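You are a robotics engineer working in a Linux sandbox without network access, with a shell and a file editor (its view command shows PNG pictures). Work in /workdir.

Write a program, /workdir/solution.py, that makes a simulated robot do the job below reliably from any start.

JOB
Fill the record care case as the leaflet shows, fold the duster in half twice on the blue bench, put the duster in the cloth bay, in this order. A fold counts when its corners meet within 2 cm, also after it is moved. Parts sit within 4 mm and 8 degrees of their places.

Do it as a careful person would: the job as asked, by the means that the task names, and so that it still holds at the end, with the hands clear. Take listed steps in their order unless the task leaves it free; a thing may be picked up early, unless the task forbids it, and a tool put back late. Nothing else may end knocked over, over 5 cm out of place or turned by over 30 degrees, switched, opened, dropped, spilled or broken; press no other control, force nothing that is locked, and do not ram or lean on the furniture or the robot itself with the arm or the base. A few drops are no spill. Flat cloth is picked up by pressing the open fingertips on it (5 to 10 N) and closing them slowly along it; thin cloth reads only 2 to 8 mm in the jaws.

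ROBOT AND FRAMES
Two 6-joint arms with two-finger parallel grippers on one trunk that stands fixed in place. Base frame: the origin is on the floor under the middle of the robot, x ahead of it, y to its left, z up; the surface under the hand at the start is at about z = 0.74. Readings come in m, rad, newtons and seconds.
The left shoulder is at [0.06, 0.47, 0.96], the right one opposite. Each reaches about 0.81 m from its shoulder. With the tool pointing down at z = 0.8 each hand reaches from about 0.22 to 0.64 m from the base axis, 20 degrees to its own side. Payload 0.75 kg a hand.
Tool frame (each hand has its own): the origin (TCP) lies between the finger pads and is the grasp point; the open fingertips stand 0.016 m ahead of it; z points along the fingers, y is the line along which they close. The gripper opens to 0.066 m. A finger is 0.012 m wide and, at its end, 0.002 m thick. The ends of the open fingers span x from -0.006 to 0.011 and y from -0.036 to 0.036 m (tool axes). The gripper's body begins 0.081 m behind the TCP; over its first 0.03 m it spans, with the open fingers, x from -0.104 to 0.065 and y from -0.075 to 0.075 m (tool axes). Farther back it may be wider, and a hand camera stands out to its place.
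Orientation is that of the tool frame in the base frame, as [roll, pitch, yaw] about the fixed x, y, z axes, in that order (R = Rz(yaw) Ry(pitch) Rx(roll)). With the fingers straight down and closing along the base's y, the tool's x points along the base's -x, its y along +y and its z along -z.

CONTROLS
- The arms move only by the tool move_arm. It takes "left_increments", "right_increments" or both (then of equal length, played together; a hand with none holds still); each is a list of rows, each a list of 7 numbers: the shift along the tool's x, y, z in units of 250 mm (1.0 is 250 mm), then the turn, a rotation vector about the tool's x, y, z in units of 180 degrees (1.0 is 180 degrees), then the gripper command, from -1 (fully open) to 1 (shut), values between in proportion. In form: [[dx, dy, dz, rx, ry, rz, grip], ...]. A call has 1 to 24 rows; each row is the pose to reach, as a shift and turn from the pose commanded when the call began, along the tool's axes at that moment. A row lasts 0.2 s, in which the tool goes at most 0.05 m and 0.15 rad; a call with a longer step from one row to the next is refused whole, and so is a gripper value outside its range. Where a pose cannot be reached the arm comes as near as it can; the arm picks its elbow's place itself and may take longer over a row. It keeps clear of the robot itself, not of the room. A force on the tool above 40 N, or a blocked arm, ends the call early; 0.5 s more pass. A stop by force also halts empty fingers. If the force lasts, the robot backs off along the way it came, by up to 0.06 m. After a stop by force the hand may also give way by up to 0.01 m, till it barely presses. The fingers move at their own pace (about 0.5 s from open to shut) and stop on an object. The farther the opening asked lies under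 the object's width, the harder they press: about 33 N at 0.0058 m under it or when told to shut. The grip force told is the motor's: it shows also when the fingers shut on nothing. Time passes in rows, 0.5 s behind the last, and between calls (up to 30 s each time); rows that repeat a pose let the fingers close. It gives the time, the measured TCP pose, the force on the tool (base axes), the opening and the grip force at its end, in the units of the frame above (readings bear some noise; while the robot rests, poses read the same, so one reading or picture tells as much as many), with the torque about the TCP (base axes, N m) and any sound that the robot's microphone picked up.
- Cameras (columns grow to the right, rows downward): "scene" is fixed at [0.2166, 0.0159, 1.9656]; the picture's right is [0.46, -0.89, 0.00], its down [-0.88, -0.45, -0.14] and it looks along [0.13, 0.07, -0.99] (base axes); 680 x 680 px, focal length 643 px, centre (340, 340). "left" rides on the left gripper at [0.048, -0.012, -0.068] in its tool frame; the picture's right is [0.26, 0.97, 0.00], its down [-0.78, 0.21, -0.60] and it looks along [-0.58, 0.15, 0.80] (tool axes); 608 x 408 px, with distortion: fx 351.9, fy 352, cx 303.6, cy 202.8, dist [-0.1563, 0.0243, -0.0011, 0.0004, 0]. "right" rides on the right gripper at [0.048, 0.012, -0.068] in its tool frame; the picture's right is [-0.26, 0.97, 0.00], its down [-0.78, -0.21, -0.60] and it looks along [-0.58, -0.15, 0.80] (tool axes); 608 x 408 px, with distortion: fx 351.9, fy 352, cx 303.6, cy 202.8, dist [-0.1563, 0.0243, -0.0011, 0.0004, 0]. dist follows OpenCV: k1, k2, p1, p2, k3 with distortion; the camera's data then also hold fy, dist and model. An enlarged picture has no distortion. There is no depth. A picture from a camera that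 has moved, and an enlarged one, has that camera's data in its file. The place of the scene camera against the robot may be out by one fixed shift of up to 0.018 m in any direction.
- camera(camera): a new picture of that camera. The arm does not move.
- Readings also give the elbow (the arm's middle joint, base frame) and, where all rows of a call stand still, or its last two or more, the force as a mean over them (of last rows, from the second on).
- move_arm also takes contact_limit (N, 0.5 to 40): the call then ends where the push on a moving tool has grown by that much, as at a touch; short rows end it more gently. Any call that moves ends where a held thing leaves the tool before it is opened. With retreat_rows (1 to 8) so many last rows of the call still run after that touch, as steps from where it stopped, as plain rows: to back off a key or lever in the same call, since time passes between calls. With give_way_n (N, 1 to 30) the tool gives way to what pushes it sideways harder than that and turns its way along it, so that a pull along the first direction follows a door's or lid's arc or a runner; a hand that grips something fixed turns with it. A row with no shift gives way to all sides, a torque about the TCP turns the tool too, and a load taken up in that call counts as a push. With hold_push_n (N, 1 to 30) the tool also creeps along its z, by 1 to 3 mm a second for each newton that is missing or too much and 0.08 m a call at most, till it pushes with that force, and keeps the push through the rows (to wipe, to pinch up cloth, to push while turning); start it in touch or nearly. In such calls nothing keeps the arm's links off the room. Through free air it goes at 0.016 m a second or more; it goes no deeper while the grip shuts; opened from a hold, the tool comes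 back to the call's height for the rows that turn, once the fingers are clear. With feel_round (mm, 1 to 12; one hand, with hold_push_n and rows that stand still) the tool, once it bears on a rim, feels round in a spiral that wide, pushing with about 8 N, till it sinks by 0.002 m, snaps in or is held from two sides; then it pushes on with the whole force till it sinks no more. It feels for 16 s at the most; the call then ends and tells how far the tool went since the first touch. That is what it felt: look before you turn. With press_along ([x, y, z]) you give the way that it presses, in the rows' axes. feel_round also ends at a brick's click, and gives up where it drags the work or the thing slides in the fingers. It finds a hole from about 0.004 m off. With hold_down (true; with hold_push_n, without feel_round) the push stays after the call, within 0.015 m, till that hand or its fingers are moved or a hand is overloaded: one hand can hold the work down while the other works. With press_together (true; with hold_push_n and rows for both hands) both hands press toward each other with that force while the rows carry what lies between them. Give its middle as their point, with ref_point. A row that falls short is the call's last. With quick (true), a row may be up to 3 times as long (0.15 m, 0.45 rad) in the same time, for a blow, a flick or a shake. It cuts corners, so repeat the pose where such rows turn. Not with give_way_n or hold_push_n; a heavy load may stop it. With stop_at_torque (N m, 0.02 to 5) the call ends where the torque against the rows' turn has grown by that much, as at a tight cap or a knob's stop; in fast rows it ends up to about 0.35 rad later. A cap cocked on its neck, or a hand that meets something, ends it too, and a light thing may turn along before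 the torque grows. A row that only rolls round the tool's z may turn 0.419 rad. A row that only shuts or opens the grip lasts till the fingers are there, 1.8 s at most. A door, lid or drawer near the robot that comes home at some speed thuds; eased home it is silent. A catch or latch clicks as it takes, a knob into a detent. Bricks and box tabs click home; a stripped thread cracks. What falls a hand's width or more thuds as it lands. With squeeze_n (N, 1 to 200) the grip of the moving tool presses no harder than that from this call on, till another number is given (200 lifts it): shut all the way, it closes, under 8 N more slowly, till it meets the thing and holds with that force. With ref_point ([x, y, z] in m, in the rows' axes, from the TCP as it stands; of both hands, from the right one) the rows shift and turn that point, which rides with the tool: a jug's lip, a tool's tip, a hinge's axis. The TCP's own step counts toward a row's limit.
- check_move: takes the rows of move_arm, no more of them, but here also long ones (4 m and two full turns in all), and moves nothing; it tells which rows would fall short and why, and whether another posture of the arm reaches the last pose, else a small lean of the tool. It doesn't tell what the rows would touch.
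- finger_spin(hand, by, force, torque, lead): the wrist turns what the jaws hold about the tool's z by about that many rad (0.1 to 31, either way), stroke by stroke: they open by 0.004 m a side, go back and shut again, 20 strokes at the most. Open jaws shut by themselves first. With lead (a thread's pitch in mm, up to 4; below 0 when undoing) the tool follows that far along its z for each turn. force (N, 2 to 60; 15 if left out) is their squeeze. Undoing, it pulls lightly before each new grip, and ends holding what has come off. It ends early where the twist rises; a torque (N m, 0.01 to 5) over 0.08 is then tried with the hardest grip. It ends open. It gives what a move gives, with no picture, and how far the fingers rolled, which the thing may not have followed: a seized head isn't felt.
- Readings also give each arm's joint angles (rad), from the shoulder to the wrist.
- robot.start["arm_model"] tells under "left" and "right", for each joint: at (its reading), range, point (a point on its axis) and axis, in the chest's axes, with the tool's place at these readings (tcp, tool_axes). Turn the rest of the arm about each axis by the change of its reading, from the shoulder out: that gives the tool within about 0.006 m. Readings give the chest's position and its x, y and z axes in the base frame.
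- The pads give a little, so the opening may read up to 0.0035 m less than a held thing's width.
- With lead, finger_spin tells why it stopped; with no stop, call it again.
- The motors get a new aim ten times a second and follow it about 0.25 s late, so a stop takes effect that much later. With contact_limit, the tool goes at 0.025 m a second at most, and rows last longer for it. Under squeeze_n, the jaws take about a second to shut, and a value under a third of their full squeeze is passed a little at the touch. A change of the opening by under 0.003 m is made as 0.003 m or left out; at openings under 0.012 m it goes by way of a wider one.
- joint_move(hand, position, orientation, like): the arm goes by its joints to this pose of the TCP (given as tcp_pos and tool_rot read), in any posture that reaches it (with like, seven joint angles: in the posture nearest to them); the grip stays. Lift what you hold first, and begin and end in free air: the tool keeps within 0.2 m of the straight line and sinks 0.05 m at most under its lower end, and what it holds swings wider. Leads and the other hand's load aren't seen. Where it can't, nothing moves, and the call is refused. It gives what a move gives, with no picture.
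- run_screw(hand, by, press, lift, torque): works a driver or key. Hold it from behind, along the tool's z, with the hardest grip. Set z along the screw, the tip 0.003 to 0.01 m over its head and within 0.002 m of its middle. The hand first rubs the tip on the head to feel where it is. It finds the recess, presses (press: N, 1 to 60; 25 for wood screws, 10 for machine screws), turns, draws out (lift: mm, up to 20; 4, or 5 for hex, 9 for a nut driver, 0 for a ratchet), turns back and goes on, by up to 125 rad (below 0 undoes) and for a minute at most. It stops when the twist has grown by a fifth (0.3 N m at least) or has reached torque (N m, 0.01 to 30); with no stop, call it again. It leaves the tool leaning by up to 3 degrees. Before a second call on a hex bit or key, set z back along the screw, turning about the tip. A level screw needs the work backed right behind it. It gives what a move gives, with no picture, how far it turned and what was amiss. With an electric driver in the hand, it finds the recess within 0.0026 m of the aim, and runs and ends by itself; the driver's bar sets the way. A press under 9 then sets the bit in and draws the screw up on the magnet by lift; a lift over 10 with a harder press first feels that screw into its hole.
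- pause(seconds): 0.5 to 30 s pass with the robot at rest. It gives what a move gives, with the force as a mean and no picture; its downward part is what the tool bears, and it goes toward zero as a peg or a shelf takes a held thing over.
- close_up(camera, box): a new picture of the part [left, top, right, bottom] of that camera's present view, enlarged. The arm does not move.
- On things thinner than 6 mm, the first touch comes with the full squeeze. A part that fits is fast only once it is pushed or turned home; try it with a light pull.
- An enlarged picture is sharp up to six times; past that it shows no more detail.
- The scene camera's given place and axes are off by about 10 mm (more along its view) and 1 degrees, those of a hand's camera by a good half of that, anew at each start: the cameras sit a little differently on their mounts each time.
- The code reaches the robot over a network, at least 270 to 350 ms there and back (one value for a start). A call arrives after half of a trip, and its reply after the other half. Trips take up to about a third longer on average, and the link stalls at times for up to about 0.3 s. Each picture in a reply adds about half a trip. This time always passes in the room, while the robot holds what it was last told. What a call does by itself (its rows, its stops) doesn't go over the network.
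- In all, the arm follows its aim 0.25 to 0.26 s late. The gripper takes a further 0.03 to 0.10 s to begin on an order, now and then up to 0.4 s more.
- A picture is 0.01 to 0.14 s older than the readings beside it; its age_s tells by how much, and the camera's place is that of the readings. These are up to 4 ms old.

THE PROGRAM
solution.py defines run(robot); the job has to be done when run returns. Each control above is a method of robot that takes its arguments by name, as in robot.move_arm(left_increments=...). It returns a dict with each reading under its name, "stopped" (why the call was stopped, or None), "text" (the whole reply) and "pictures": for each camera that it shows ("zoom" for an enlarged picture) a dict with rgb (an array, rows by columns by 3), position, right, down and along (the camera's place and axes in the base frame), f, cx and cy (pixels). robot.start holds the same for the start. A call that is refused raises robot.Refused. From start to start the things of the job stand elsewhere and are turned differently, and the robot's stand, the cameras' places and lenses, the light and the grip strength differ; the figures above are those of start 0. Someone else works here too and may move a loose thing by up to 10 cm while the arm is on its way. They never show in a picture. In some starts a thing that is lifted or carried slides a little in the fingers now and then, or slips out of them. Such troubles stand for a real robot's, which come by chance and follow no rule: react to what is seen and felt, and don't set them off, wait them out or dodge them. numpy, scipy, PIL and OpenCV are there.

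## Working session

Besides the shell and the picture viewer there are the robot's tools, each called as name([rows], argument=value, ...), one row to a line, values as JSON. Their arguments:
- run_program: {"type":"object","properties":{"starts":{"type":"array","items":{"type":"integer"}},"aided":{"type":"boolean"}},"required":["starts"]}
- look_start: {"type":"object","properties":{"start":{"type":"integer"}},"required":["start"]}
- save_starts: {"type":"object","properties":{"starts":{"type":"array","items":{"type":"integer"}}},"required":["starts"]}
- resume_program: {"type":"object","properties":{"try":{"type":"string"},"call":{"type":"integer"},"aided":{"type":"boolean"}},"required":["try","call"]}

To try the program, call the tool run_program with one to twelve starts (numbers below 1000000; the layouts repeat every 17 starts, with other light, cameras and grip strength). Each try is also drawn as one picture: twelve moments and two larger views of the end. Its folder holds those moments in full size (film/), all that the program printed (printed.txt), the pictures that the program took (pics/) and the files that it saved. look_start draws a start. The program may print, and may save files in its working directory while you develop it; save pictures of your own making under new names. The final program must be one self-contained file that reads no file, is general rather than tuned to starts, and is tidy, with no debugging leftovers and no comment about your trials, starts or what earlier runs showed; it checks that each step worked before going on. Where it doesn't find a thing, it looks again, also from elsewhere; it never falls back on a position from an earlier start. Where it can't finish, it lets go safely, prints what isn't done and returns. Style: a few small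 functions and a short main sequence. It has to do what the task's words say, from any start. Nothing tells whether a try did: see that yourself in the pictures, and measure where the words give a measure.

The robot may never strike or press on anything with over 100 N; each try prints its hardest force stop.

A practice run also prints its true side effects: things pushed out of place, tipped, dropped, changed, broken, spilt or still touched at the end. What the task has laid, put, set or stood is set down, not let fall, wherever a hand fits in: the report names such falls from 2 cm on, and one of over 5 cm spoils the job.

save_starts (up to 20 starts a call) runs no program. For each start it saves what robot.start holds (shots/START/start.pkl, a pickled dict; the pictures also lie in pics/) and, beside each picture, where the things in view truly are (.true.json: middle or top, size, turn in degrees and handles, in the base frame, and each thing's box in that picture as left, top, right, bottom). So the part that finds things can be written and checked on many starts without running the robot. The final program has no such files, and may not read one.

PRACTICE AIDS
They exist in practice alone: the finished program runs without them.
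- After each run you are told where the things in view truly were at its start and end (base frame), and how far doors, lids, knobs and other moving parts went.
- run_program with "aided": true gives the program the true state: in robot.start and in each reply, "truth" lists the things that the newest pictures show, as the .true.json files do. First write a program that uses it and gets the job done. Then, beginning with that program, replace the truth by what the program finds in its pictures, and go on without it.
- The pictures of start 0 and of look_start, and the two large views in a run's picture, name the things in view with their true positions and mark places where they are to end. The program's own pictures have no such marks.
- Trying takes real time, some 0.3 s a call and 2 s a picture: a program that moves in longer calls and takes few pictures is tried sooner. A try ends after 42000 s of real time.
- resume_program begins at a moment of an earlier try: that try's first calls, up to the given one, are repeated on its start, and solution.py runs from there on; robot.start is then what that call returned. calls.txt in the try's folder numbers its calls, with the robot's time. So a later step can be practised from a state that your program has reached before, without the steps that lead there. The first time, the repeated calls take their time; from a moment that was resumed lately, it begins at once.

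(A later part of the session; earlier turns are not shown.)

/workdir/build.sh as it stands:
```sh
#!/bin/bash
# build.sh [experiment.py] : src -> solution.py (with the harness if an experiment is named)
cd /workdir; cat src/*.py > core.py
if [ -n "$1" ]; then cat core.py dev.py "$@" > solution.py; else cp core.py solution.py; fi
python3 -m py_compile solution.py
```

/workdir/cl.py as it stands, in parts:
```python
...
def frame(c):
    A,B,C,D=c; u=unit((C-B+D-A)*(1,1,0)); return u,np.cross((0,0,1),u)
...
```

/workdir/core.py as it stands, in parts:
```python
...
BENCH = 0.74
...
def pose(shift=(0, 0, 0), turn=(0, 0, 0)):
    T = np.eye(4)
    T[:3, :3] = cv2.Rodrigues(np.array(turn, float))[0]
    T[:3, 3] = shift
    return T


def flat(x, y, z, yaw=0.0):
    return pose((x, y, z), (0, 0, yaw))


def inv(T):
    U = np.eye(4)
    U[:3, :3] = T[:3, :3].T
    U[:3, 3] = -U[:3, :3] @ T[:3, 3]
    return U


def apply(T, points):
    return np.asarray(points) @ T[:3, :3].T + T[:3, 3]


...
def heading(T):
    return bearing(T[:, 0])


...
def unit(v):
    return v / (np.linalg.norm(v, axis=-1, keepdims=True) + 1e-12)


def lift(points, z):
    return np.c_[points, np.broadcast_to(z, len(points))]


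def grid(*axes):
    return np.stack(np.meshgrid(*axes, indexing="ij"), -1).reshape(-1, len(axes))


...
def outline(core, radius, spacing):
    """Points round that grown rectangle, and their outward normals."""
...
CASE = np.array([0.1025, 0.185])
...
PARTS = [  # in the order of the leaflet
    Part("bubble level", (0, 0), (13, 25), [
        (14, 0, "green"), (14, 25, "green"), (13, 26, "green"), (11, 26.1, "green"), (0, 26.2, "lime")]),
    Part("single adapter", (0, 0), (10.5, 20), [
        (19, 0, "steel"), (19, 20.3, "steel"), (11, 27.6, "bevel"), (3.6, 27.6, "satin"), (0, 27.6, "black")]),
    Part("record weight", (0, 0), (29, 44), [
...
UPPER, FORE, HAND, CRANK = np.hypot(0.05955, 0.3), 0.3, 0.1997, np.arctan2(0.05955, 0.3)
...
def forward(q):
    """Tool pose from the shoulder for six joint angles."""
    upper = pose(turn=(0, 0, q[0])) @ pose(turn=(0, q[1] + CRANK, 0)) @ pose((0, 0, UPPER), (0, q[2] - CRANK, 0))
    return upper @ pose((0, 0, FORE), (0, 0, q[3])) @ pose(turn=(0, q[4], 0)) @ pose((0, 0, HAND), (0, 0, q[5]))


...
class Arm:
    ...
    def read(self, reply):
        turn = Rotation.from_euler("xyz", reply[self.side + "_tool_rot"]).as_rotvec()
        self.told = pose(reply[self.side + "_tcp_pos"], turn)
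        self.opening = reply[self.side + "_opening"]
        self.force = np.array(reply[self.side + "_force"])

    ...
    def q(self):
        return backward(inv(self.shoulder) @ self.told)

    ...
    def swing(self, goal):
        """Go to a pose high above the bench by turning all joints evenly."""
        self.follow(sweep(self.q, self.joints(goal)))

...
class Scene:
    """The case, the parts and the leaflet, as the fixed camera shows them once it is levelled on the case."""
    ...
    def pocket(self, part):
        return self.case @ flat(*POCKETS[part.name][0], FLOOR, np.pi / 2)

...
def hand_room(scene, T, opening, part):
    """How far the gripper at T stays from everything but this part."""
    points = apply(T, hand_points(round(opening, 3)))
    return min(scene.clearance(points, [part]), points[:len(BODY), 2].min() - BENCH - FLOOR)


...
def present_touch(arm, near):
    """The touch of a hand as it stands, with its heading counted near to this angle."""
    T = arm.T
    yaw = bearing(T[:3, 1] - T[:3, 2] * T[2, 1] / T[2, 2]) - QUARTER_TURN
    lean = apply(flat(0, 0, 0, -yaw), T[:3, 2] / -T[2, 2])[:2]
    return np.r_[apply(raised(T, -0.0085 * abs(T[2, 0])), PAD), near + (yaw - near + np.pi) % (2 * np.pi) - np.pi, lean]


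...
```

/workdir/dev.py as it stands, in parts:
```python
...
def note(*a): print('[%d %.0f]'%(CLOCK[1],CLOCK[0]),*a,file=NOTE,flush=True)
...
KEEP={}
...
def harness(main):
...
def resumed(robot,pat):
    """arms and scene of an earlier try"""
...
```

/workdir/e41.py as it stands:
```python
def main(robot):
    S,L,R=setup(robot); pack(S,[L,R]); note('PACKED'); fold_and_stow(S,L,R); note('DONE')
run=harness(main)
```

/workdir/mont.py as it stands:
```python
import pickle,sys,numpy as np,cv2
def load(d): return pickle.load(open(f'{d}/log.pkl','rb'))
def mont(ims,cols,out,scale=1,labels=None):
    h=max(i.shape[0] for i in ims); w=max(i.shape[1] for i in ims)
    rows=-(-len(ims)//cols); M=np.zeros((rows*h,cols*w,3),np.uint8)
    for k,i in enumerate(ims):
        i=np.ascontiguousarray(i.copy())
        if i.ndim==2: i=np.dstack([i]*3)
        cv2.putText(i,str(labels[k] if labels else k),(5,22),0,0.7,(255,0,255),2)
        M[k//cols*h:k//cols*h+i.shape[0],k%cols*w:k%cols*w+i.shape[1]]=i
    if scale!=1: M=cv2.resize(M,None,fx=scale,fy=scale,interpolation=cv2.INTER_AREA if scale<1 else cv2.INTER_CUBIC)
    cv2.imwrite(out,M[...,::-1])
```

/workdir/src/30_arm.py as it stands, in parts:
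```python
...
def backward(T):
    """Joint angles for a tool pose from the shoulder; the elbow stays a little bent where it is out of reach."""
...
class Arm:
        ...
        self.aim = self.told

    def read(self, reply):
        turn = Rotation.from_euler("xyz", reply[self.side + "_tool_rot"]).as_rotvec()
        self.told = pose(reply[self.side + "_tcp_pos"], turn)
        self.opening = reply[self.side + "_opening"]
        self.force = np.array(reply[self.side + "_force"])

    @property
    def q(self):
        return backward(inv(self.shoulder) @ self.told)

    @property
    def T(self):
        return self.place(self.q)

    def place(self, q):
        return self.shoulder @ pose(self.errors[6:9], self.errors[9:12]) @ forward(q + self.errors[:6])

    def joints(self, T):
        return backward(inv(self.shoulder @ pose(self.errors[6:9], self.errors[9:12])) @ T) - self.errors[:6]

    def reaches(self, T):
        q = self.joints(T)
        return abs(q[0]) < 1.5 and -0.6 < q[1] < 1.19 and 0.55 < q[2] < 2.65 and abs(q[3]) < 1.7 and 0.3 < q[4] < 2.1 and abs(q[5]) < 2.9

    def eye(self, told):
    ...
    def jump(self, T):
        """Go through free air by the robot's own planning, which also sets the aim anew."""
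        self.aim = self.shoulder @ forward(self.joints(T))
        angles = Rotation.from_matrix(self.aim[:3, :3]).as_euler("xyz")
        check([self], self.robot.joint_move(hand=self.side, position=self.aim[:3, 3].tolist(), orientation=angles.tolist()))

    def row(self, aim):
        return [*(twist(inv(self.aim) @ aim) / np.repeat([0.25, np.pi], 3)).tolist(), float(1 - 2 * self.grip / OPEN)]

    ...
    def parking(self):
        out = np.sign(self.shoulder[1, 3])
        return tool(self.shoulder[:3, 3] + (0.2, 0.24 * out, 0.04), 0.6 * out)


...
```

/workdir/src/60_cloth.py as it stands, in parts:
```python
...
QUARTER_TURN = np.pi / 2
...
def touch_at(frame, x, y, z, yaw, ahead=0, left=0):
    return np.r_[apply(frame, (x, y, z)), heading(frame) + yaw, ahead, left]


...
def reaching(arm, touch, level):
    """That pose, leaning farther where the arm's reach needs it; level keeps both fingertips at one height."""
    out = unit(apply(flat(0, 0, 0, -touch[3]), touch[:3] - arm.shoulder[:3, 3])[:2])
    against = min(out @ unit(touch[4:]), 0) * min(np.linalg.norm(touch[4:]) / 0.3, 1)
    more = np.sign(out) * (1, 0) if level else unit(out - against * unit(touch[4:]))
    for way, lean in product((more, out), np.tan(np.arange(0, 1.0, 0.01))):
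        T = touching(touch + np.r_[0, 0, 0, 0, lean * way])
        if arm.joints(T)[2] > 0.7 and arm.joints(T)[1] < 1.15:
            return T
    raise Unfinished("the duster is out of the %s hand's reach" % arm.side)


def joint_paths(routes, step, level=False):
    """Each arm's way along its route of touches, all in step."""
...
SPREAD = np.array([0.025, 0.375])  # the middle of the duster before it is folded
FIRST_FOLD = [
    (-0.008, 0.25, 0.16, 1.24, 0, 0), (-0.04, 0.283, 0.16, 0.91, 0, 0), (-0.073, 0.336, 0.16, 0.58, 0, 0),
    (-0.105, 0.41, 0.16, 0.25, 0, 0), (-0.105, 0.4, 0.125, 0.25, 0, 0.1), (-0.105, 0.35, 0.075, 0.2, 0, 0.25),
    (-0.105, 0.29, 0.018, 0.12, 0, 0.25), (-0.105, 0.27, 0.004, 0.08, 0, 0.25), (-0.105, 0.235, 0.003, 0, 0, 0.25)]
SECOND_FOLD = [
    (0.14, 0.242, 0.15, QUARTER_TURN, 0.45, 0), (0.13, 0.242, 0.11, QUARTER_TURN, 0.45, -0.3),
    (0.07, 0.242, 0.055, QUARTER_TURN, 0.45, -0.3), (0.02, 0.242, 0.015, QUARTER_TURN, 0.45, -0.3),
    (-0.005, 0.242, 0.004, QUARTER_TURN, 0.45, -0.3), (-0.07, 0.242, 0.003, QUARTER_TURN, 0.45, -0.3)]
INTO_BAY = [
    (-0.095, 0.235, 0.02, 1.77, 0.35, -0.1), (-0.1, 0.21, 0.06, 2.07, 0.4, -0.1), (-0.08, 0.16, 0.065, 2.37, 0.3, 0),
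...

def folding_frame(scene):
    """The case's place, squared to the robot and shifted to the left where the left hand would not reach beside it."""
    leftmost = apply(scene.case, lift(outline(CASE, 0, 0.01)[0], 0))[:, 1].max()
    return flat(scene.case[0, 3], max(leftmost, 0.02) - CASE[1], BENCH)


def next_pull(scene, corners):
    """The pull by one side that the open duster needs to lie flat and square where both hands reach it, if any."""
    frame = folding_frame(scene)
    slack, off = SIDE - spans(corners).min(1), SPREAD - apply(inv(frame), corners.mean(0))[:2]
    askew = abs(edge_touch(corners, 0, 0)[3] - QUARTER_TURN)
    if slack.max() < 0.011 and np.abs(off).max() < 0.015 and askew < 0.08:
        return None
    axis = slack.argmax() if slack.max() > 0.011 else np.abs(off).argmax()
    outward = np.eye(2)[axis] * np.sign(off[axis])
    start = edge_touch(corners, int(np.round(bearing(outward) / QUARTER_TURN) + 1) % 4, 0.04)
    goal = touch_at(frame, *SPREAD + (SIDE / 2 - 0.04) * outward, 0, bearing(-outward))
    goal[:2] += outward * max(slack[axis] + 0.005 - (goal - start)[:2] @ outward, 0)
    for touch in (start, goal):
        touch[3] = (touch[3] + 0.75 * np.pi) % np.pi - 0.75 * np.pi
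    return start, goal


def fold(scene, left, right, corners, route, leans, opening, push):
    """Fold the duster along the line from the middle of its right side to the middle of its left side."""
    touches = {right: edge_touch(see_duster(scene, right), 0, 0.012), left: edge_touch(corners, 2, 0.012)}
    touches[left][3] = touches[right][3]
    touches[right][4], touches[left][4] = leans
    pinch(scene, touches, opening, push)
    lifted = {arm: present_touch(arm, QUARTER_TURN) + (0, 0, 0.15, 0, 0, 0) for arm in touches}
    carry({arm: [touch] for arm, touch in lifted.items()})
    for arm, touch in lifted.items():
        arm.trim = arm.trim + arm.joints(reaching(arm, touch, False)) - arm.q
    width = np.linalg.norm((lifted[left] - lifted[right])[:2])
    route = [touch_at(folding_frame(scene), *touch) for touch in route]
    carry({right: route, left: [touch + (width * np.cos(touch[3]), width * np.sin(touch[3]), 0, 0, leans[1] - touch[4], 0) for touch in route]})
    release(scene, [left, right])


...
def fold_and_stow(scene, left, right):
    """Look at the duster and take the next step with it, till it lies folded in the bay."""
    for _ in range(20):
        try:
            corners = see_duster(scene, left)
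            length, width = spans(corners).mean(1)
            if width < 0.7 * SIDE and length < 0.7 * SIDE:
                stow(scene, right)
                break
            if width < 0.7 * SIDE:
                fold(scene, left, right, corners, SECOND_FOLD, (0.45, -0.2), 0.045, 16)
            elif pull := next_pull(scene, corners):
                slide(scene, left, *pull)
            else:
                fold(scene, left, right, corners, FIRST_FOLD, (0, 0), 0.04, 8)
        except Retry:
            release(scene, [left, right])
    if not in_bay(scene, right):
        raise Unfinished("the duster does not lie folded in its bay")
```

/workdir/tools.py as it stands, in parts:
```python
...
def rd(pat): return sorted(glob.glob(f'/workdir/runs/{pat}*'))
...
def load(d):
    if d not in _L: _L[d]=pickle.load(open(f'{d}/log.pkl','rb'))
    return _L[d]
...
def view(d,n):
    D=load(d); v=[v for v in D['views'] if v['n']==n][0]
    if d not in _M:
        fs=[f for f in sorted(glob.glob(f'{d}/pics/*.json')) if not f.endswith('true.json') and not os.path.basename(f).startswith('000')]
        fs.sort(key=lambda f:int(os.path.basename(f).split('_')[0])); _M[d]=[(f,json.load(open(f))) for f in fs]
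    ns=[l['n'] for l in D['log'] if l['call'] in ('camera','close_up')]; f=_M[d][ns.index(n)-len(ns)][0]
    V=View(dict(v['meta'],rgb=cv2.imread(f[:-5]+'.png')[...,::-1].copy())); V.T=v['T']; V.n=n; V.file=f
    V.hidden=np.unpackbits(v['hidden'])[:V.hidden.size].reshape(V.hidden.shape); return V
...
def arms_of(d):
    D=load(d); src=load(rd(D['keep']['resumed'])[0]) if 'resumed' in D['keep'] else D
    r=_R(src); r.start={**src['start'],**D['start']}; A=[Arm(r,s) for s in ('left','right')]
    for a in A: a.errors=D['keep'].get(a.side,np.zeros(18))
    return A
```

```bash
cd /workdir && grep -h "other arm\|would" runs/*/notes.txt | cut -c1-330 | sort | uniq | head -12; python3 - <<'EOF'
from tools import *
d=rd('067_start7')[0]; D=load(d); L,R=arms_of(d); case=D['keep']['case']
print(np.degrees(L.errors[:6]),np.degrees(R.errors[:6]))
for l in D['log'][250:]:
    if 'left_tcp_pos' in l['r']:
        L.read(l['r']);R.read(l['r']); print(l['n'],L.told[:3,3],R.told[:3,3],present_touch(L,0).round(2),present_touch(R,0).round(2))
EOF
```

```text
[253 671] REPLY move_arm left hand out of reach, approached as far as the arm can: row 16 (row 16: the arm would meet the other arm; short by 0.014 m and 0.052 rad)
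[254 672] REPLY move_arm stopped in row 2 (left hand): the arm was blocked (arm near the other arm); the commanded pose is now the measured one
[255 673] REPLY move_arm left hand out of reach, approached as far as the arm can: row 3 (row 3: the arm would meet the other arm; short by 0.017 m and 0.087 rad)
[256 674] REPLY move_arm right hand out of reach, approached as far as the arm can: row 2 (row 2: the arm would meet the other arm; short by 0.006 m and 0.017 rad)
[261 683] REPLY move_arm right hand out of reach, approached as far as the arm can: row 5 (row 5: the arm would meet the other arm; short by 0.007 m and 0.0 rad)
[27 576] REPLY move_arm None ['left hand out of reach, approached as far as the arm can: row 3 (row 3: the arm would meet the other arm; short by 0.008 m and 0.017 rad)']
[31 669] REPLY move_arm None ['left hand out of reach, approached as far as the arm can: row 9 (row 9: the arm would meet the other arm; short by 0.006 m and 0.14 rad)']
[32 583] REPLY move_arm None ['right hand out of reach, approached as far as the arm can: row 1 (row 1: the arm would meet the other arm; short by 0.011 m and 0.0 rad)']
[ 0.3519 -1.0781  0.0206 -1.2711  1.4143  0.2758] [-0.129   0.1057 -0.1212  1.0843 -1.5601  2.5009]
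251 [0.4352 0.3081 0.9101] [0.4374 0.0314 0.9018] [ 0.41  0.34  0.9   1.61 -0.    0.  ] [ 0.42  0.07  0.89  1.59  0.4  -0.04]
252 [0.5656 0.27   0.8967] [0.3    0.1969 0.8991] [ 0.54  0.31  0.88  0.25 -0.    0.04] [0.28 0.24 0.89 0.25 0.45 0.8 ]
253 [0.5607 0.0957 0.7685] [0.3018 0.0679 0.7618] [0.55 0.14 0.75 0.1  0.46 0.18] [0.28 0.11 0.75 0.08 0.   0.26]
254 [0.5592 0.0964 0.766 ] [0.3016 0.0671 0.7622] [0.54 0.14 0.75 0.1  0.46 0.19] [0.28 0.11 0.75 0.08 0.   0.26]
255 [0.5619 0.0837 0.7655] [0.303  0.0596 0.7592] [0.55 0.13 0.75 0.08 0.54 0.18] [0.28 0.1  0.75 0.06 0.01 0.26]
256 [0.5626 0.0705 0.7658] [0.3045 0.061  0.7644] [0.55 0.11 0.75 0.06 0.64 0.16] [0.28 0.1  0.75 0.06 0.   0.26]
257 [0.5605 0.069  0.7642] [0.3027 0.0608 0.7634] [0.55 0.11 0.74 0.06 0.64 0.16] [ 0.28  0.1   0.75  0.05 -0.    0.26]
258 [0.5603 0.069  0.7641] [0.302  0.0608 0.7635] [0.55 0.11 0.74 0.06 0.64 0.16] [ 0.28  0.1   0.75  0.05 -0.    0.26]
259 [0.5604 0.0689 0.7642] [0.301  0.0601 0.7616] [0.55 0.11 0.74 0.06 0.64 0.16] [ 0.28  0.1   0.75  0.06 -0.    0.26]
260 [0.5556 0.0671 0.7933] [0.3008 0.0601 0.7619] [0.54 0.11 0.77 0.06 0.62 0.15] [ 0.28  0.1   0.75  0.06 -0.    0.26]
261 [0.5555 0.0672 0.7932] [0.3004 0.0614 0.7878] [0.54 0.11 0.77 0.06 0.62 0.15] [0.28 0.1  0.78 0.05 0.   0.27]
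```

View /workdir/runs/067_start7/film.png

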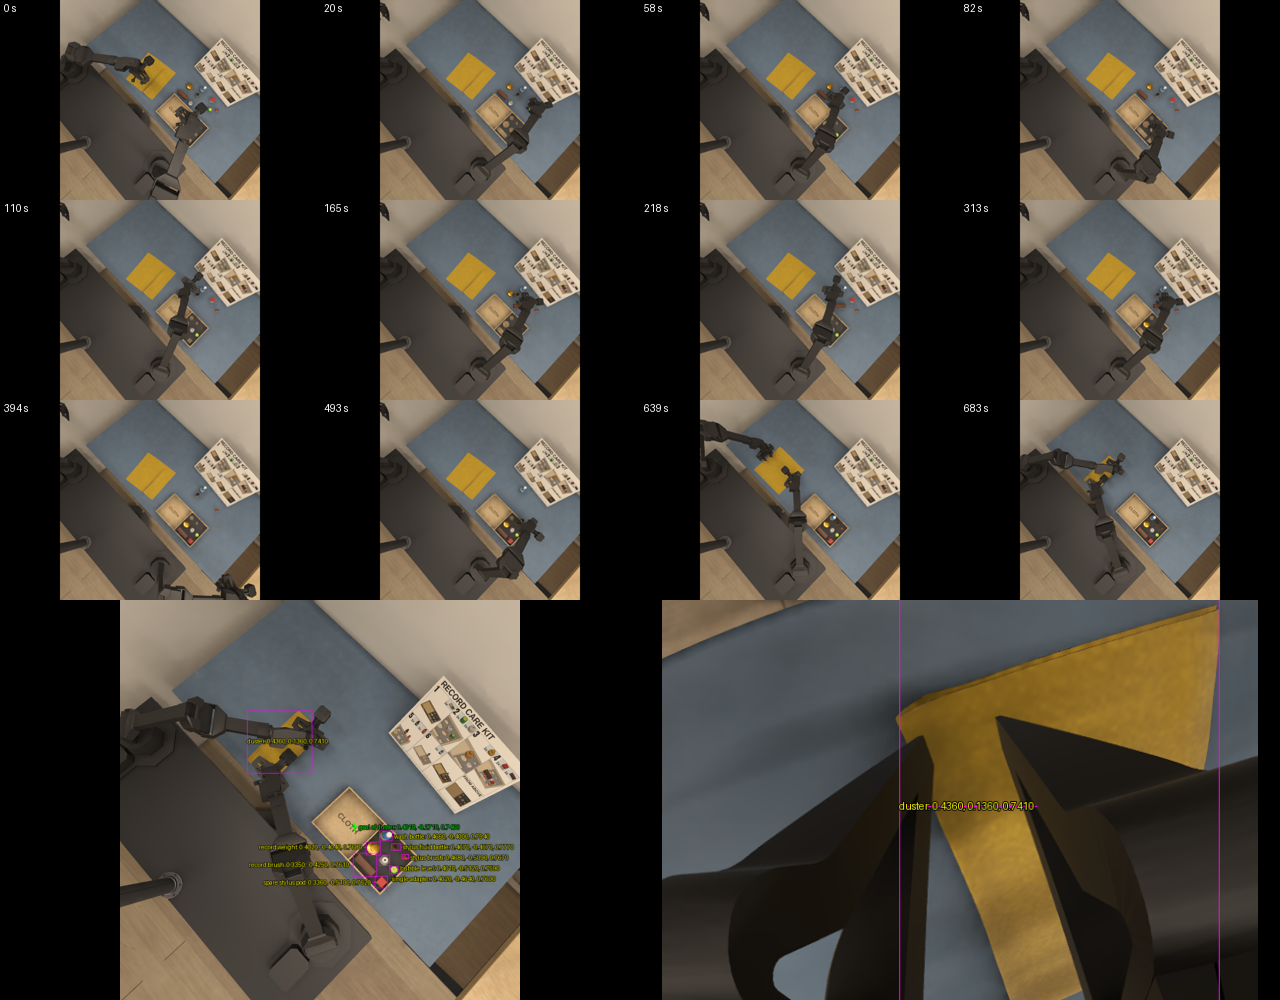

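```bash
cd /workdir && grep -n "shoulder" src/*.py | grep -v '"""' | cut -c1-170; cat >> tools.py <<'EOF'
def skeleton(a,q):
    """told-frame points with radii"""
    T=a.shoulder@forward(q); up=a.shoulder@pose(turn=(0,0,q[0]))@pose(turn=(0,q[1]+CRANK,0))@pose((0,0,UPPER)); wr=apply(T,(0,0,-HAND))
    link=np.vstack([np.linspace(up[:3,3],wr,12),np.linspace(wr,apply(T,(0,0,-0.11)),5)])
    box=np.vstack([grid(np.linspace(-0.105,-0.04,4),np.linspace(-0.04,0.04,4),(-0.085,-0.13)),grid(np.linspace(-0.03,0.034,3),np.linspace(-0.075,0.075,7),(-0.065,-0.1)),grid([0.067],(-0.025,0.025),(-0.066,-0.1))])
    return np.vstack([link,apply(T,box)]),np.r_[np.full(len(link),0.035),np.zeros(len(box))]
def apart(L,qL,R,qR):
    (a,ra),(b,rb)=skeleton(L,qL),skeleton(R,qR); return (np.linalg.norm(a[:,None]-b,axis=-1)-ra[:,None]-rb).min()
EOF
cat > t22.py <<'EOF'
from tools import *
for pat in ['067_start7','054','067_start8']:
    d=rd(pat)[0]; D=load(d); L,R=arms_of(d); out=[]
    for l in D['log']:
        if 'left_tcp_pos' in l['r']:
            L.read(l['r']);R.read(l['r']); g=apart(L,L.q,R,R.q)
            if g<0.06: out.append((l['n'],int(g*1000),'X'*('other arm' in l['r']['text'])))
    print(pat,out[-14:])
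for d in rd('067')+rd('034'):
    D=load(d); L,R=arms_of(d); print(d[-8:],D['keep']['case'][:2,3],heading(D['keep']['case']).round(3),(L.errors[6:9]*1000).round(),(R.errors[6:9]*1000).round(),np.degrees(L.errors[:6]).round(),np.degrees(R.errors[:6]).round())
EOF
python3 t22.py
```

```text
src/30_arm.py:62:        self.shoulder = pose(np.add(robot.start["arm_model"][side]["point"][1], robot.start["chest position"]))
src/30_arm.py:77:        return backward(inv(self.shoulder) @ self.told)
src/30_arm.py:84:        return self.shoulder @ pose(self.errors[6:9], self.errors[9:12]) @ forward(q + self.errors[:6])
src/30_arm.py:87:        return backward(inv(self.shoulder @ pose(self.errors[6:9], self.errors[9:12])) @ T) - self.errors[:6]
src/30_arm.py:96:        q = backward(inv(self.shoulder) @ told @ inv(mount))
src/30_arm.py:113:        self.aim = self.shoulder @ forward(self.joints(T))
src/30_arm.py:166:        out = np.sign(self.shoulder[1, 3])
src/30_arm.py:167:        return tool(self.shoulder[:3, 3] + (0.2, 0.24 * out, 0.04), 0.6 * out)
src/30_arm.py:176:            arm.aim = arm.shoulder @ forward(arm.lead(arm.q, 0))
src/30_arm.py:184:        legs = {arm: (rows[arm][-1], arm.shoulder @ forward(q)) for arm, q in zip(aims, angles)}
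src/40_plan.py:86:        if cost < best.cost and np.linalg.norm(goal[:2, 3] - grasp.arm.shoulder[:2, 3]) < 0.76:
src/40_plan.py:99:        inward = np.r_[grasp.arm.shoulder[:2, 3] - place[:2, 3], 0]
src/40_plan.py:118:    shoulder = min((arm.shoulder[:2, 3] for arm in arms), key=lambda s: np.linalg.norm(s - scene.pocket(part)[:2, 3]))
src/40_plan.py:123:        far = np.linalg.norm(spot[:2] - shoulder)
src/60_cloth.py:58:        turned = tool((0, 0, 0), bearing(point - arm.shoulder[:3, 3]) + turn, tilt)
src/60_cloth.py:125:    out = unit(apply(flat(0, 0, 0, -touch[3]), touch[:3] - arm.shoulder[:3, 3])[:2])
src/60_cloth.py:204:    set_jaws({arm: backward(inv(arm.shoulder) @ arm.aim) for arm in arms if arm.grip == 0}, (0.008, 0.014, 0.02))
067_start7 [(253, 36, 'X'), (254, 34, 'X'), (255, 27, 'X'), (256, 13, 'X'), (257, 13, ''), (258, 13, ''), (259, 15, ''), (260, 37, ''), (261, 16, 'X')]
054 [(14, 38, ''), (15, 38, ''), (16, 38, ''), (17, 37, ''), (18, 37, ''), (19, 38, ''), (20, 37, ''), (21, 37, ''), (22, 37, ''), (23, 34, ''), (25, 40, ''), (27, 40, ''), (29, 14, ''), (31, 5, 'X')]
067_start8 [(336, 38, ''), (337, 39, ''), (338, 39, ''), (339, 39, ''), (340, 39, ''), (341, 39, ''), (342, 45, ''), (343, 18, ''), (344, 17, ''), (345, 17, ''), (346, 18, ''), (347, 18, ''), (348, 17, ''), (349, 20, '')]
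_start10 [ 0.3833 -0.1358] 0.019 [-37.  11.   1.] [-13.  11.   0.] [ 0. -0.  0.  1. -3.  3.] [ 0. -0. -0. -0. -0. -3.]
_start11 [ 0.4076 -0.1566] 0.014 [  2. -10.   3.] [ 5. -5.  1.] [ 0. -0.  0.  3.  1. -1.] [ 0. -0. -0.  0. -2.  0.]
_start12 [ 0.3854 -0.1508] 0.004 [-15.   3.  -1.] [-24.   2.  -1.] [ 0.  0.  0. -1.  0.  0.] [-0. -1. -0.  2. -3. -1.]
7_start7 [ 0.3833 -0.3241] 0.0 [-20.  30.   0.] [-23.  30.   1.] [ 0. -1.  0. -1.  1.  0.] [-0.  0. -0.  1. -2.  3.]
7_start8 [ 0.4145 -0.1537] 0.005 [ 9. -2.  1.] [11.  1.  1.] [-0.  0. -0.  2. -0. -1.] [ 0. -0. -0. -2. -1.  0.]
7_start9 [ 0.3855 -0.1295] 0.009 [-14.  25.  -0.] [-17.  24.   0.] [ 0. -0. -0. -2.  2. -1.] [ 0.  0. -1. -1. -1. -0.]
4_start0 [ 0.4185 -0.166 ] -0.008 [31. -8.  0.] [10. -6.  1.] [-0. -0. -1. -0.  4.  3.] [ 0. -1. -0. -4. -1.  6.]
_start25 [ 0.4074 -0.138 ] 0.02 [-7.  8.  1.] [ 8. 12.  1.] [ 0.  0. -0.  2. -0. -0.] [ 1. -0. -0. -2. -1. -0.]
4_start3 [ 0.3903 -0.1405] 0.005 [-12.   9.   1.] [-7. 10.  0.] [-0.  0.  0.  3.  1.  2.] [-0. -0. -0.  2.  1.  0.]
4_start4 [ 0.3924 -0.1491] 0.006 [-3.  5.  4.] [-2.  0.  1.] [ 0. -0. -0. -2.  2.  0.] [-0.  1.  0.  5.  1. -1.]
4_start5 [ 0.4043 -0.1611] -0.002 [ 1. -5.  1.] [ 5. -3.  1.] [-0.  0. -0. -0. -1. -3.] [ 0.  0. -0. -3.  0. -2.]
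4_start6 [ 0.363  -0.1414] -0.016 [-27.  17.   1.] [-38.  19.   1.] [-0.  0. -0.  1.  0. -0.] [-0. -0. -0.  0.  1.  3.]
```

```bash
cd /workdir && python3 - <<'EOF'
import re
p='src/30_arm.py'; s=open(p).read()
s=s.replace('''    def place(self, q):
        return self.shoulder @ pose(self.errors[6:9], self.errors[9:12]) @ forward(q + self.errors[:6])

    def joints(self, T):
        return backward(inv(self.shoulder @ pose(self.errors[6:9], self.errors[9:12])) @ T) - self.errors[:6]
''','''    @property
    def foot(self):
        """The shoulder's place in the room frame."""
        return self.shoulder @ pose(self.errors[6:9], self.errors[9:12])

    def place(self, q):
        return self.foot @ forward(q + self.errors[:6])

    def joints(self, T):
        return backward(inv(self.foot) @ T) - self.errors[:6]
''')
open(p,'w').write(s)
for p in ('src/40_plan.py','src/60_cloth.py'):
    s=open(p).read(); s=s.replace('arm.shoulder[:','arm.foot[:'); open(p,'w').write(s)
EOF
cat > e42.py <<'EOF'
import re
def margin(robot,L,R,tl,tr):
    TL,TR=[a.shoulder@forward(a.joints(reaching(a,t,False))) for a,t in ((L,tl),(R,tr))]
    res=[]
    for way in (unit(tr[:3]-tl[:3]),np.array([0,-1.,0])):
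        rows={L:[pose(way*0.005*k)@TL for k in range(-4,20)],R:[pose(-way*0.005*k)@TR for k in range(-4,20)]}
        r=robot._r.check_move(**{a.side+'_increments':[a.row(T) for T in rows[a]] for a in rows})
        m=re.findall(r'rows? (\d+)[^;()]*other arm',r['text']); res.append((min(map(int,m))-5)*10 if m else None)
        if not KEEP.get('t'): KEEP['t']=1; note(r['text'][:900])
    return res
def main(robot):
    S,L,R=resumed(robot,'067_start7'); L.jump(L.parking()); R.jump(R.parking())
    F=flat(*(L.foot[:2,3]+R.foot[:2,3])/2+(0.34,-0.155),BENCH)
    for x,y,z,phi,ar,al,b,w in [(-0.105,0.235,0.003,0,0,0,0.25,0.27),(-0.105,0.235,0.003,0,0.45,0,0.25,0.27),(-0.08,0.215,0.003,0.3,0.45,0,0.25,0.27),(-0.08,0.215,0.003,0.3,0.3,0,0.25,0.27),(-0.13,0.37,0.16,0.4,0.45,0,0,0.27),
        (0.14,0.242,0.15,np.pi/2,0.45,-0.2,0,0.12),(0.05,0.242,0,np.pi/2,0.45,-0.2,0,0.12),(0.13,0.242,0.11,np.pi/2,0.45,-0.2,-0.3,0.12),(-0.07,0.242,0,np.pi/2,0.45,-0.2,-0.3,0.12),(0.05,0.242,0,np.pi/2,0.55,-0.3,0,0.12),(-0.07,0.242,0,np.pi/2,0.55,-0.3,-0.3,0.12),(0.06,0.26,0,np.pi/2+0.3,0.45,-0.2,0,0.12)]:
        tr=touch_at(F,x,y,z,phi,ar,b); tl=tr+(w*np.cos(phi),w*np.sin(phi),0,0,al-ar,0)
        note(x,y,z,round(phi,2),ar,al,b,margin(robot,L,R,tl,tr),[np.degrees(np.arccos(-reaching(a,t,False)[2,2])).round() for a,t in ((L,tl),(R,tr))])
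run=harness(main)
EOF
./build.sh trc.py e42.py
```

```text
(no output)
```

resume_program(try="067_start7", call=208)

```text
start 7: the program ran to its end; ended at 558 s after 26 calls; force stops 0; side effects: none; picture: runs/068_start7/film.png
truly, at the start (base frame, m): wash bottle middle [0.683, -0.301, 0.788], turned -70.0 degrees; stylus fluid bottle middle [0.623, -0.301, 0.771], turned -59.0 degrees; stylus brush middle [0.65, -0.492, 0.761], turned -99.0 degrees; record weight middle [0.635, -0.212, 0.762], turned -78.0 degrees; single adapter middle [0.541, -0.311, 0.754], turned -95.0 degrees; bubble level middle [0.613, -0.451, 0.753], turned -89.0 degrees; record brush middle [0.543, -0.22, 0.755], turned -88.0 degrees; spare stylus pod middle [0.684, -0.413, 0.756], turned -61.0 degrees; duster middle [0.47, 0.071, 0.742], its own corners [[0.301, 0.19, 0.741], [0.341, -0.085, 0.741], [0.637, -0.054, 0.741], [0.594, 0.238, 0.741]], 98% lying open; blue bench top [0.625, -0.1, 0.74], turned -90.0 degrees; cloth bay top [0.4, -0.271, 0.746], turned -90.0 degrees; record care case middle [0.4, -0.355, 0.755], turned -90.0 degrees
truly, at the end (base frame, m): wash bottle middle [0.466, -0.4, 0.794], turned -130.0 degrees; stylus fluid bottle middle [0.467, -0.457, 0.777], turned -89.0 degrees; stylus brush middle [0.468, -0.509, 0.767], turned 171.0 degrees; record weight middle [0.402, -0.404, 0.768], turned -123.0 degrees; single adapter middle [0.402, -0.464, 0.76], turned -155.0 degrees; bubble level middle [0.401, -0.512, 0.759], turned -149.0 degrees; record brush middle [0.335, -0.425, 0.761], turned -90.0 degrees; spare stylus pod middle [0.336, -0.51, 0.762], turned 0.0 degrees; duster middle [0.47, 0.071, 0.742], its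 own corners [[0.301, 0.19, 0.741], [0.341, -0.085, 0.741], [0.637, -0.054, 0.741], [0.594, 0.238, 0.741]], 98% lying open; blue bench top [0.625, -0.1, 0.74], turned -90.0 degrees; cloth bay top [0.401, -0.271, 0.746], turned -90.0 degrees
```

```bash
cd /workdir && cat $(ls -d runs/* | tail -1)/notes.txt | cut -c1-900 | sed 's/np.float64//g'
```

```text
[2 550] every row is in reach
[2 550] -0.105 0.235 0.003 0 0 0 0.25 [None, None] [(31.0), (14.0)]
[2 550] -0.105 0.235 0.003 0 0.45 0 0.25 [None, None] [(31.0), (27.0)]
[2 550] -0.08 0.215 0.003 0.3 0.45 0 0.25 [100, None] [(27.0), (27.0)]
[2 550] -0.08 0.215 0.003 0.3 0.3 0 0.25 [None, None] [(27.0), (21.0)]
[2 550] -0.13 0.37 0.16 0.4 0.45 0 0 [None, None] [(0.0), (45.0)]
[2 550] 0.14 0.242 0.15 1.57 0.45 -0.2 0 [None, None] [(11.0), (49.0)]
[2 550] 0.05 0.242 0 1.57 0.45 -0.2 0 [130, 130] [(11.0), (32.0)]
[2 550] 0.13 0.242 0.11 1.57 0.45 -0.2 -0.3 [120, 120] [(20.0), (43.0)]
[2 550] -0.07 0.242 0 1.57 0.45 -0.2 -0.3 [None, None] [(20.0), (28.0)]
[2 550] 0.05 0.242 0 1.57 0.55 -0.3 0 [170, 170] [(17.0), (34.0)]
[2 550] -0.07 0.242 0 1.57 0.55 -0.3 -0.3 [None, None] [(23.0), (32.0)]
[2 550] 0.06 0.26 0 1.87 0.45 -0.2 0 [None, 150] [(11.0), (43.0)]
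[2 550] cpu 0.25013680699999996
```

```bash
cd /workdir && python3 - <<'EOF'
s=open('e42.py').read()
a=s.index('def margin'); b=s.index('def main')
s=s[:a]+'''def margin(robot,L,R,tl,tr):
    up=pose((0,0,0.06*(tr[2]<BENCH+0.05)))
    R.swing(up@reaching(R,tr,False)); TL=L.shoulder@forward(L.joints(up@reaching(L,tl,False))); res=[]
    for way in (unit(tr[:3]-tl[:3]),np.array([0,-1.,0])):
        r=robot._r.check_move(left_increments=[L.row(pose(way*0.008*k)@TL) for k in range(-6,18)])
        m=re.findall(r'rows? (\\d+)[^;()]*other arm',r['text']); res.append((min(map(int,m))-7)*8 if m else None)
        if not KEEP.get('t'): KEEP['t']=1; note(r['text'][:400])
    return res
'''+s[b:]
open('e42.py','w').write(s)
EOF
./build.sh trc.py e42.py
```

```text
(no output)
```

resume_program(try="067_start7", call=208)

```text
start 7: the program ran to its end; ended at 594 s after 39 calls; force stops 0; side effects: none; picture: runs/069_start7/film.png
truly, at the start (base frame, m): wash bottle middle [0.683, -0.301, 0.788], turned -70.0 degrees; stylus fluid bottle middle [0.623, -0.301, 0.771], turned -59.0 degrees; stylus brush middle [0.65, -0.492, 0.761], turned -99.0 degrees; record weight middle [0.635, -0.212, 0.762], turned -78.0 degrees; single adapter middle [0.541, -0.311, 0.754], turned -95.0 degrees; bubble level middle [0.613, -0.451, 0.753], turned -89.0 degrees; record brush middle [0.543, -0.22, 0.755], turned -88.0 degrees; spare stylus pod middle [0.684, -0.413, 0.756], turned -61.0 degrees; duster middle [0.47, 0.071, 0.742], its own corners [[0.301, 0.19, 0.741], [0.341, -0.085, 0.741], [0.637, -0.054, 0.741], [0.594, 0.238, 0.741]], 98% lying open; blue bench top [0.625, -0.1, 0.74], turned -90.0 degrees; cloth bay top [0.4, -0.271, 0.746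], turned -90.0 degrees; record care case middle [0.4, -0.355, 0.755], turned -90.0 degrees
truly, at the end (base frame, m): wash bottle middle [0.466, -0.4, 0.794], turned -130.0 degrees; stylus fluid bottle middle [0.467, -0.457, 0.777], turned -89.0 degrees; stylus brush middle [0.468, -0.509, 0.767], turned 171.0 degrees; record weight middle [0.402, -0.404, 0.768], turned -123.0 degrees; single adapter middle [0.402, -0.464, 0.76], turned -155.0 degrees; bubble level middle [0.401, -0.512, 0.759], turned -149.0 degrees; record brush middle [0.335, -0.425, 0.761], turned -90.0 degrees; spare stylus pod middle [0.336, -0.51, 0.762], turned 0.0 degrees; duster middle [0.47, 0.071, 0.742], its own corners [[0.301, 0.19, 0.741], [0.341, -0.085, 0.741], [0.637, -0.054, 0.741], [0.594, 0.238, 0.741]], 98% lying open; blue bench top [0.625, -0.1, 0.74], turned -90.0 degrees; cloth bay top [0.401, -0.271, 0.746], turned -90.0 degrees
```

```bash
cd /workdir && cat $(ls -d runs/* | tail -1)/notes.txt | cut -c1-400 | sed 's/np.float64//g'
```

```text
[4 558] left hand would fall short: row 1, 2, 4, 5, 6, 7, 8, 9, 10, 11, 12, 13, 14, 15, 16, 17, 18, 19, 20, 21, 22, 23, 24 (row 1: joint 2 at its end (1 is at the shoulder); short by 0.015 m and 0.017 rad; no clear posture reaches the last pose from here)
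[4 558] -0.105 0.235 0.003 0 0 0 0.25 [None, 0] [(31.0), (14.0)]
[5 561] -0.105 0.235 0.003 0 0.45 0 0.25 [None, None] [(31.0), (27.0)]
[6 564] -0.08 0.215 0.003 0.3 0.45 0 0.25 [None, None] [(27.0), (27.0)]
[7 566] -0.08 0.215 0.003 0.3 0.3 0 0.25 [None, None] [(27.0), (21.0)]
[8 570] -0.13 0.37 0.16 0.4 0.45 0 0 [None, None] [(0.0), (45.0)]
[9 575] 0.14 0.242 0.15 1.57 0.45 -0.2 0 [None, None] [(11.0), (49.0)]
[10 578] 0.05 0.242 0 1.57 0.45 -0.2 0 [80, 80] [(11.0), (32.0)]
[11 580] 0.13 0.242 0.11 1.57 0.45 -0.2 -0.3 [88, 88] [(20.0), (43.0)]
[12 584] -0.07 0.242 0 1.57 0.45 -0.2 -0.3 [56, 56] [(20.0), (28.0)]
[13 587] 0.05 0.242 0 1.57 0.55 -0.3 0 [104, 104] [(17.0), (34.0)]
[14 590] -0.07 0.242 0 1.57 0.55 -0.3 -0.3 [88, 88] [(23.0), (32.0)]
[15 594] 0.06 0.26 0 1.87 0.45 -0.2 0 [120, 96] [(11.0), (43.0)]
[15 594] cpu 0.27291227300000004
```

```bash
cd /workdir && python3 - <<'EOF'
p='src/60_cloth.py'; s=open(p).read()
a=s.index('FIRST_FOLD = ['); b=s.index('INTO_BAY = [')
s=s[:a]+'''FIRST_FOLD = [
    (-0.008, 0.25, 0.16, 1.26, 0.45, 0), (-0.04, 0.28, 0.16, 0.95, 0.45, 0), (-0.075, 0.33, 0.16, 0.64, 0.45, 0),
    (-0.11, 0.402, 0.16, 0.33, 0.45, 0), (-0.11, 0.394, 0.125, 0.33, 0.45, 0.1), (-0.107, 0.345, 0.075, 0.28, 0.45, 0.25),
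    (-0.103, 0.287, 0.018, 0.2, 0.45, 0.25), (-0.102, 0.267, 0.004, 0.16, 0.45, 0.25), (-0.1, 0.232, 0.003, 0.1, 0.45, 0.25)]
SECOND_FOLD = [
    (0.14, 0.242, 0.15, QUARTER_TURN, 0.5, 0), (0.13, 0.242, 0.11, QUARTER_TURN, 0.5, -0.3),
    (0.07, 0.242, 0.055, QUARTER_TURN, 0.5, -0.3), (0.02, 0.242, 0.015, QUARTER_TURN, 0.5, -0.3),
    (-0.005, 0.242, 0.004, QUARTER_TURN, 0.5, -0.3), (-0.07, 0.242, 0.003, QUARTER_TURN, 0.5, -0.3)]
'''+s[b:]
s=s.replace("np.tan(np.arange(0, 1.0, 0.01))","np.tan(np.arange(0, 1.25, 0.01))")
s=s.replace("SECOND_FOLD, (0.45, -0.2)","SECOND_FOLD, (0.5, -0.25)").replace("FIRST_FOLD, (0, 0)","FIRST_FOLD, (0.45, 0)")
s=s.replace('''def folding_frame(scene):
    """The case's place, squared to the robot and shifted to the left where the left hand would not reach beside it."""
    leftmost = apply(scene.case, lift(outline(CASE, 0, 0.01)[0], 0))[:, 1].max()
    return flat(scene.case[0, 3], max(leftmost, 0.02) - CASE[1], BENCH)
''','''def folding_frame(scene, left, right):
    """A frame on the bench between the arms, with the case's left wall no farther left than in the case's own frame."""
    middle = (left.foot + right.foot)[:2, 3] / 2
    leftmost = apply(scene.case, lift(outline(CASE, 0, 0.01)[0], 0))[:, 1].max()
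    return flat(middle[0] + 0.34, max(leftmost, middle[1] + 0.02) - CASE[1], BENCH)
''')
s=s.replace("def next_pull(scene, corners):","def next_pull(frame, corners):").replace("    frame = folding_frame(scene)\n    slack","    slack")
s=s.replace("touch_at(folding_frame(scene), *touch)","touch_at(folding_frame(scene, left, right), *touch)").replace("next_pull(scene, corners)","next_pull(folding_frame(scene, left, right), corners)")
open(p,'w').write(s)
EOF
./build.sh tr.py trc.py e41.py; cat > t23.py <<'EOF'
from tools import *
for d in rd('067')+rd('034'):
    D=load(d); L,R=arms_of(d); S=Scene.__new__(Scene); S.case=D['keep']['case']; S.leaflet=None; S.places={p:S.pocket(p) for p in PARTS}; F=folding_frame(S,L,R); out=[]
    for route,w,al in ((FIRST_FOLD,0.272,0),(SECOND_FOLD,0.12,-0.25)):
        r=[touch_at(F,*t) for t in route]; P=joint_paths({R:r,L:[t+(w*np.cos(t[3]),w*np.sin(t[3]),0,0,al-t[4],0) for t in r]},0.015)
        out+=[[int(np.degrees(max(np.arccos(-a.place(q)[2,2]) for q in P[a]))) for a in (L,R)],'ap',int(1000*min(apart(L,a,R,b) for a,b in zip(P[L],P[R]))),'room',int(1000*min(hand_room(S,R.place(q),0.02,None) for q in P[R])),'jump',int(np.degrees(max(np.abs(np.diff(P[a],axis=0)).max() for a in P))),'|']
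    print(d[-8:],*out)
EOF
python3 t23.py
```

```text
_start10 [30, 57] ap 62 room 13 jump 6 | [21, 47] ap 31 room 10 jump 10 |
_start11 [27, 57] ap 65 room 12 jump 6 | [21, 48] ap 33 room 9 jump 16 |
_start12 [27, 57] ap 56 room 11 jump 6 | [21, 49] ap 22 room 8 jump 15 |
7_start7 [31, 53] ap 45 room 41 jump 6 | [21, 45] ap 23 room 36 jump 12 |
7_start8 [28, 55] ap 63 room 11 jump 6 | [21, 47] ap 35 room 8 jump 14 |
7_start9 [28, 56] ap 49 room 10 jump 6 | [21, 48] ap 26 room 9 jump 14 |
4_start0 [26, 55] ap 56 room 9 jump 6 | [21, 48] ap 34 room 8 jump 17 |
_start25 [28, 57] ap 61 room 13 jump 6 | [21, 47] ap 35 room 10 jump 11 |
4_start3 [28, 57] ap 69 room 10 jump 6 | [21, 48] ap 29 room 8 jump 14 |
4_start4 [29, 57] ap 51 room 9 jump 6 | [21, 49] ap 21 room 8 jump 16 |
4_start5 [29, 54] ap 59 room 10 jump 6 | [21, 46] ap 38 room 8 jump 13 |
4_start6 [28, 55] ap 68 room 9 jump 6 | [21, 48] ap 35 room 8 jump 15 |/workdir/t23.py:6: RuntimeWarning: invalid value encountered in arccos
  out+=[[int(np.degrees(max(np.arccos(-a.place(q)[2,2]) for q in P[a]))) for a in (L,R)],'ap',int(1000*min(apart(L,a,R,b) for a,b in zip(P[L],P[R]))),'room',int(1000*min(hand_room(S,R.place(q),0.02,None) for q in P[R])),'jump',int(np.degrees(max(np.abs(np.diff(P[a],axis=0)).max() for a in P))),'|']
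```

```bash
cd /workdir && cat > t24.py <<'EOF'
from tools import *
d=rd('067_start7')[0]; D=load(d); L,R=arms_of(d); S=Scene.__new__(Scene); S.case=D['keep']['case']; F=folding_frame(S,L,R); w=0.272
for phi in (0,0.1,0.2,0.3):
    out=[]
    for ah,b,yaw in ((0,0.25,0),(0.2,0.25,0),(0.45,0.25,0),(0.7,0.25,0),(0.2,0.45,0),(0.45,0.45,0),(0.2,0.25,-0.4)):
        t=touch_at(F,-0.1,0.232,0.003,phi,ah,b); tl=t+(w*np.cos(phi),w*np.sin(phi),0,0,-ah,0.25-b); t[3]+=yaw
        out.append(int(1000*apart(L,L.joints(reaching(L,tl,False)),R,R.joints(reaching(R,t,False)))))
    print(phi,out)
EOF
python3 t24.py
```

```text
0 [13, 9, 26, 47, 15, 37, 16]
0.1 [26, 26, 45, 66, 34, 56, 34]
0.2 [43, 47, 68, 88, 56, 79, 56]
0.3 [61, 69, 92, 110, 77, 101, 78]
```

```bash
cd /workdir && python3 - <<'EOF'
p='src/60_cloth.py'; s=open(p).read()
a=s.index('FIRST_FOLD = ['); b=s.index('SECOND_FOLD = [')
s=s[:a]+'''FIRST_FOLD = [
    (-0.008, 0.25, 0.16, 1.27, 0.45, 0), (-0.04, 0.28, 0.16, 0.97, 0.45, 0), (-0.075, 0.33, 0.16, 0.67, 0.45, 0),
    (-0.115, 0.398, 0.16, 0.37, 0.45, 0), (-0.114, 0.39, 0.125, 0.37, 0.45, 0.1), (-0.109, 0.341, 0.075, 0.33, 0.45, 0.25),
    (-0.103, 0.283, 0.018, 0.27, 0.5, 0.25), (-0.101, 0.263, 0.004, 0.24, 0.55, 0.25), (-0.097, 0.228, 0.003, 0.2, 0.55, 0.25)]
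'''+s[b:]
open(p,'w').write(s)
EOF
./build.sh tr.py trc.py e41.py; python3 t23.py 2>/dev/null | head -4; cat > t25.py <<'EOF'
from tools import *
import re
ims=[]
for pat,k in (('067_start10',0),('067_start11',0),('067_start12',0),('034_start0',0)):
    d=rd(pat)[0]; D=load(d); n=[int(l[1:].split()[0]) for l in open(d+'/notes.txt') if 'not where' in l][k]
    v=[v for v in D['views'] if v['n']<=n][-1]; V=view(d,v['n']); ims.append(V.rgb)
    sample = V.smooth[::8, ::8].reshape(-1, 3) + 8; blue = sample[:, 2] / sample[:, 0]
    print(pat,n,np.median(sample[blue >= np.quantile(blue, 0.7)], axis=0),np.quantile(blue,[.7,.85,.95,.99]))
d=rd('067_start10')[0]; D=load(d)
for v in D['views'][2:70:3]:
    V=view(d,v['n']); sample = V.smooth[::8, ::8].reshape(-1, 3) + 8; blue = sample[:, 2] / sample[:, 0]; m=np.median(sample[blue >= np.quantile(blue, 0.96)], axis=0)
    print(v['n'],V.file.split('_')[-1][:-5],(m/m[1]).round(2),m[1].round(),V.smooth.mean().round(),end=' | ')
mont(ims,2,'v/a.png',scale=0.8)
EOF
python3 t25.py
```

```text
_start10 [26, 54] ap 87 room 9 jump 6 | [21, 47] ap 31 room 10 jump 10 |
067_start10 160 [33.6243 29.2966 25.0329] [0.6783 0.7848 1.1475 1.1783]
067_start11 161 [41.2562 36.2834 30.2466] [0.6693 0.776  1.1288 1.1536]
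067_start12 210 [43.9667 40.6653 36.6653] [0.7372 0.8307 1.1693 1.1946]
034_start0 8 [ 97.6778 108.6006 114.5387] [1.1449 1.1682 1.1866 1.9996]
7 left [0.92 1.   1.05] 97.0 76.0 | 13 left [0.93 1.   1.05] 104.0 83.0 | 19 left [0.93 1.   1.05] 103.0 90.0 | 28 right [0.92 1.   1.09] 92.0 68.0 | 34 right [0.91 1.   1.1 ] 83.0 57.0 | 41 right [0.9  1.   1.08] 81.0 65.0 | 52 right [0.93 1.   1.08] 81.0 46.0 | 71 right [0.93 1.   1.07] 87.0 47.0 | 97 zoom [0.95 1.   1.04] 98.0 99.0 | 117 zoom [0.95 1.   1.04] 99.0 99.0 | 130 right [0.93 1.   1.1 ] 81.0 46.0 | 150 left [0.95 1.   1.03] 99.0 58.0 | 167 zoom [0.95 1.   1.03] 99.0 99.0 | 180 right [0.93 1.   1.09] 79.0 54.0 | 197 zoom [0.95 1.   1.04] 99.0 99.0 | 210 right [0.93 1.   1.09] 89.0 63.0 | 227 zoom [0.95 1.   1.03] 100.0 99.0 | 240 right [0.93 1.   1.09] 87.0 60.0 | 260 right [0.91 1.   1.09] 82.0 62.0 | 278 right [0.92 1.   1.1 ] 88.0 53.0 | 296 right [0.87 1.   1.12] 81.0 72.0 | 312 scene [0.95 1.   1.04] 95.0 89.0 | 324 scene [0.95 1.   1.03] 96.0 89.0 | 
```

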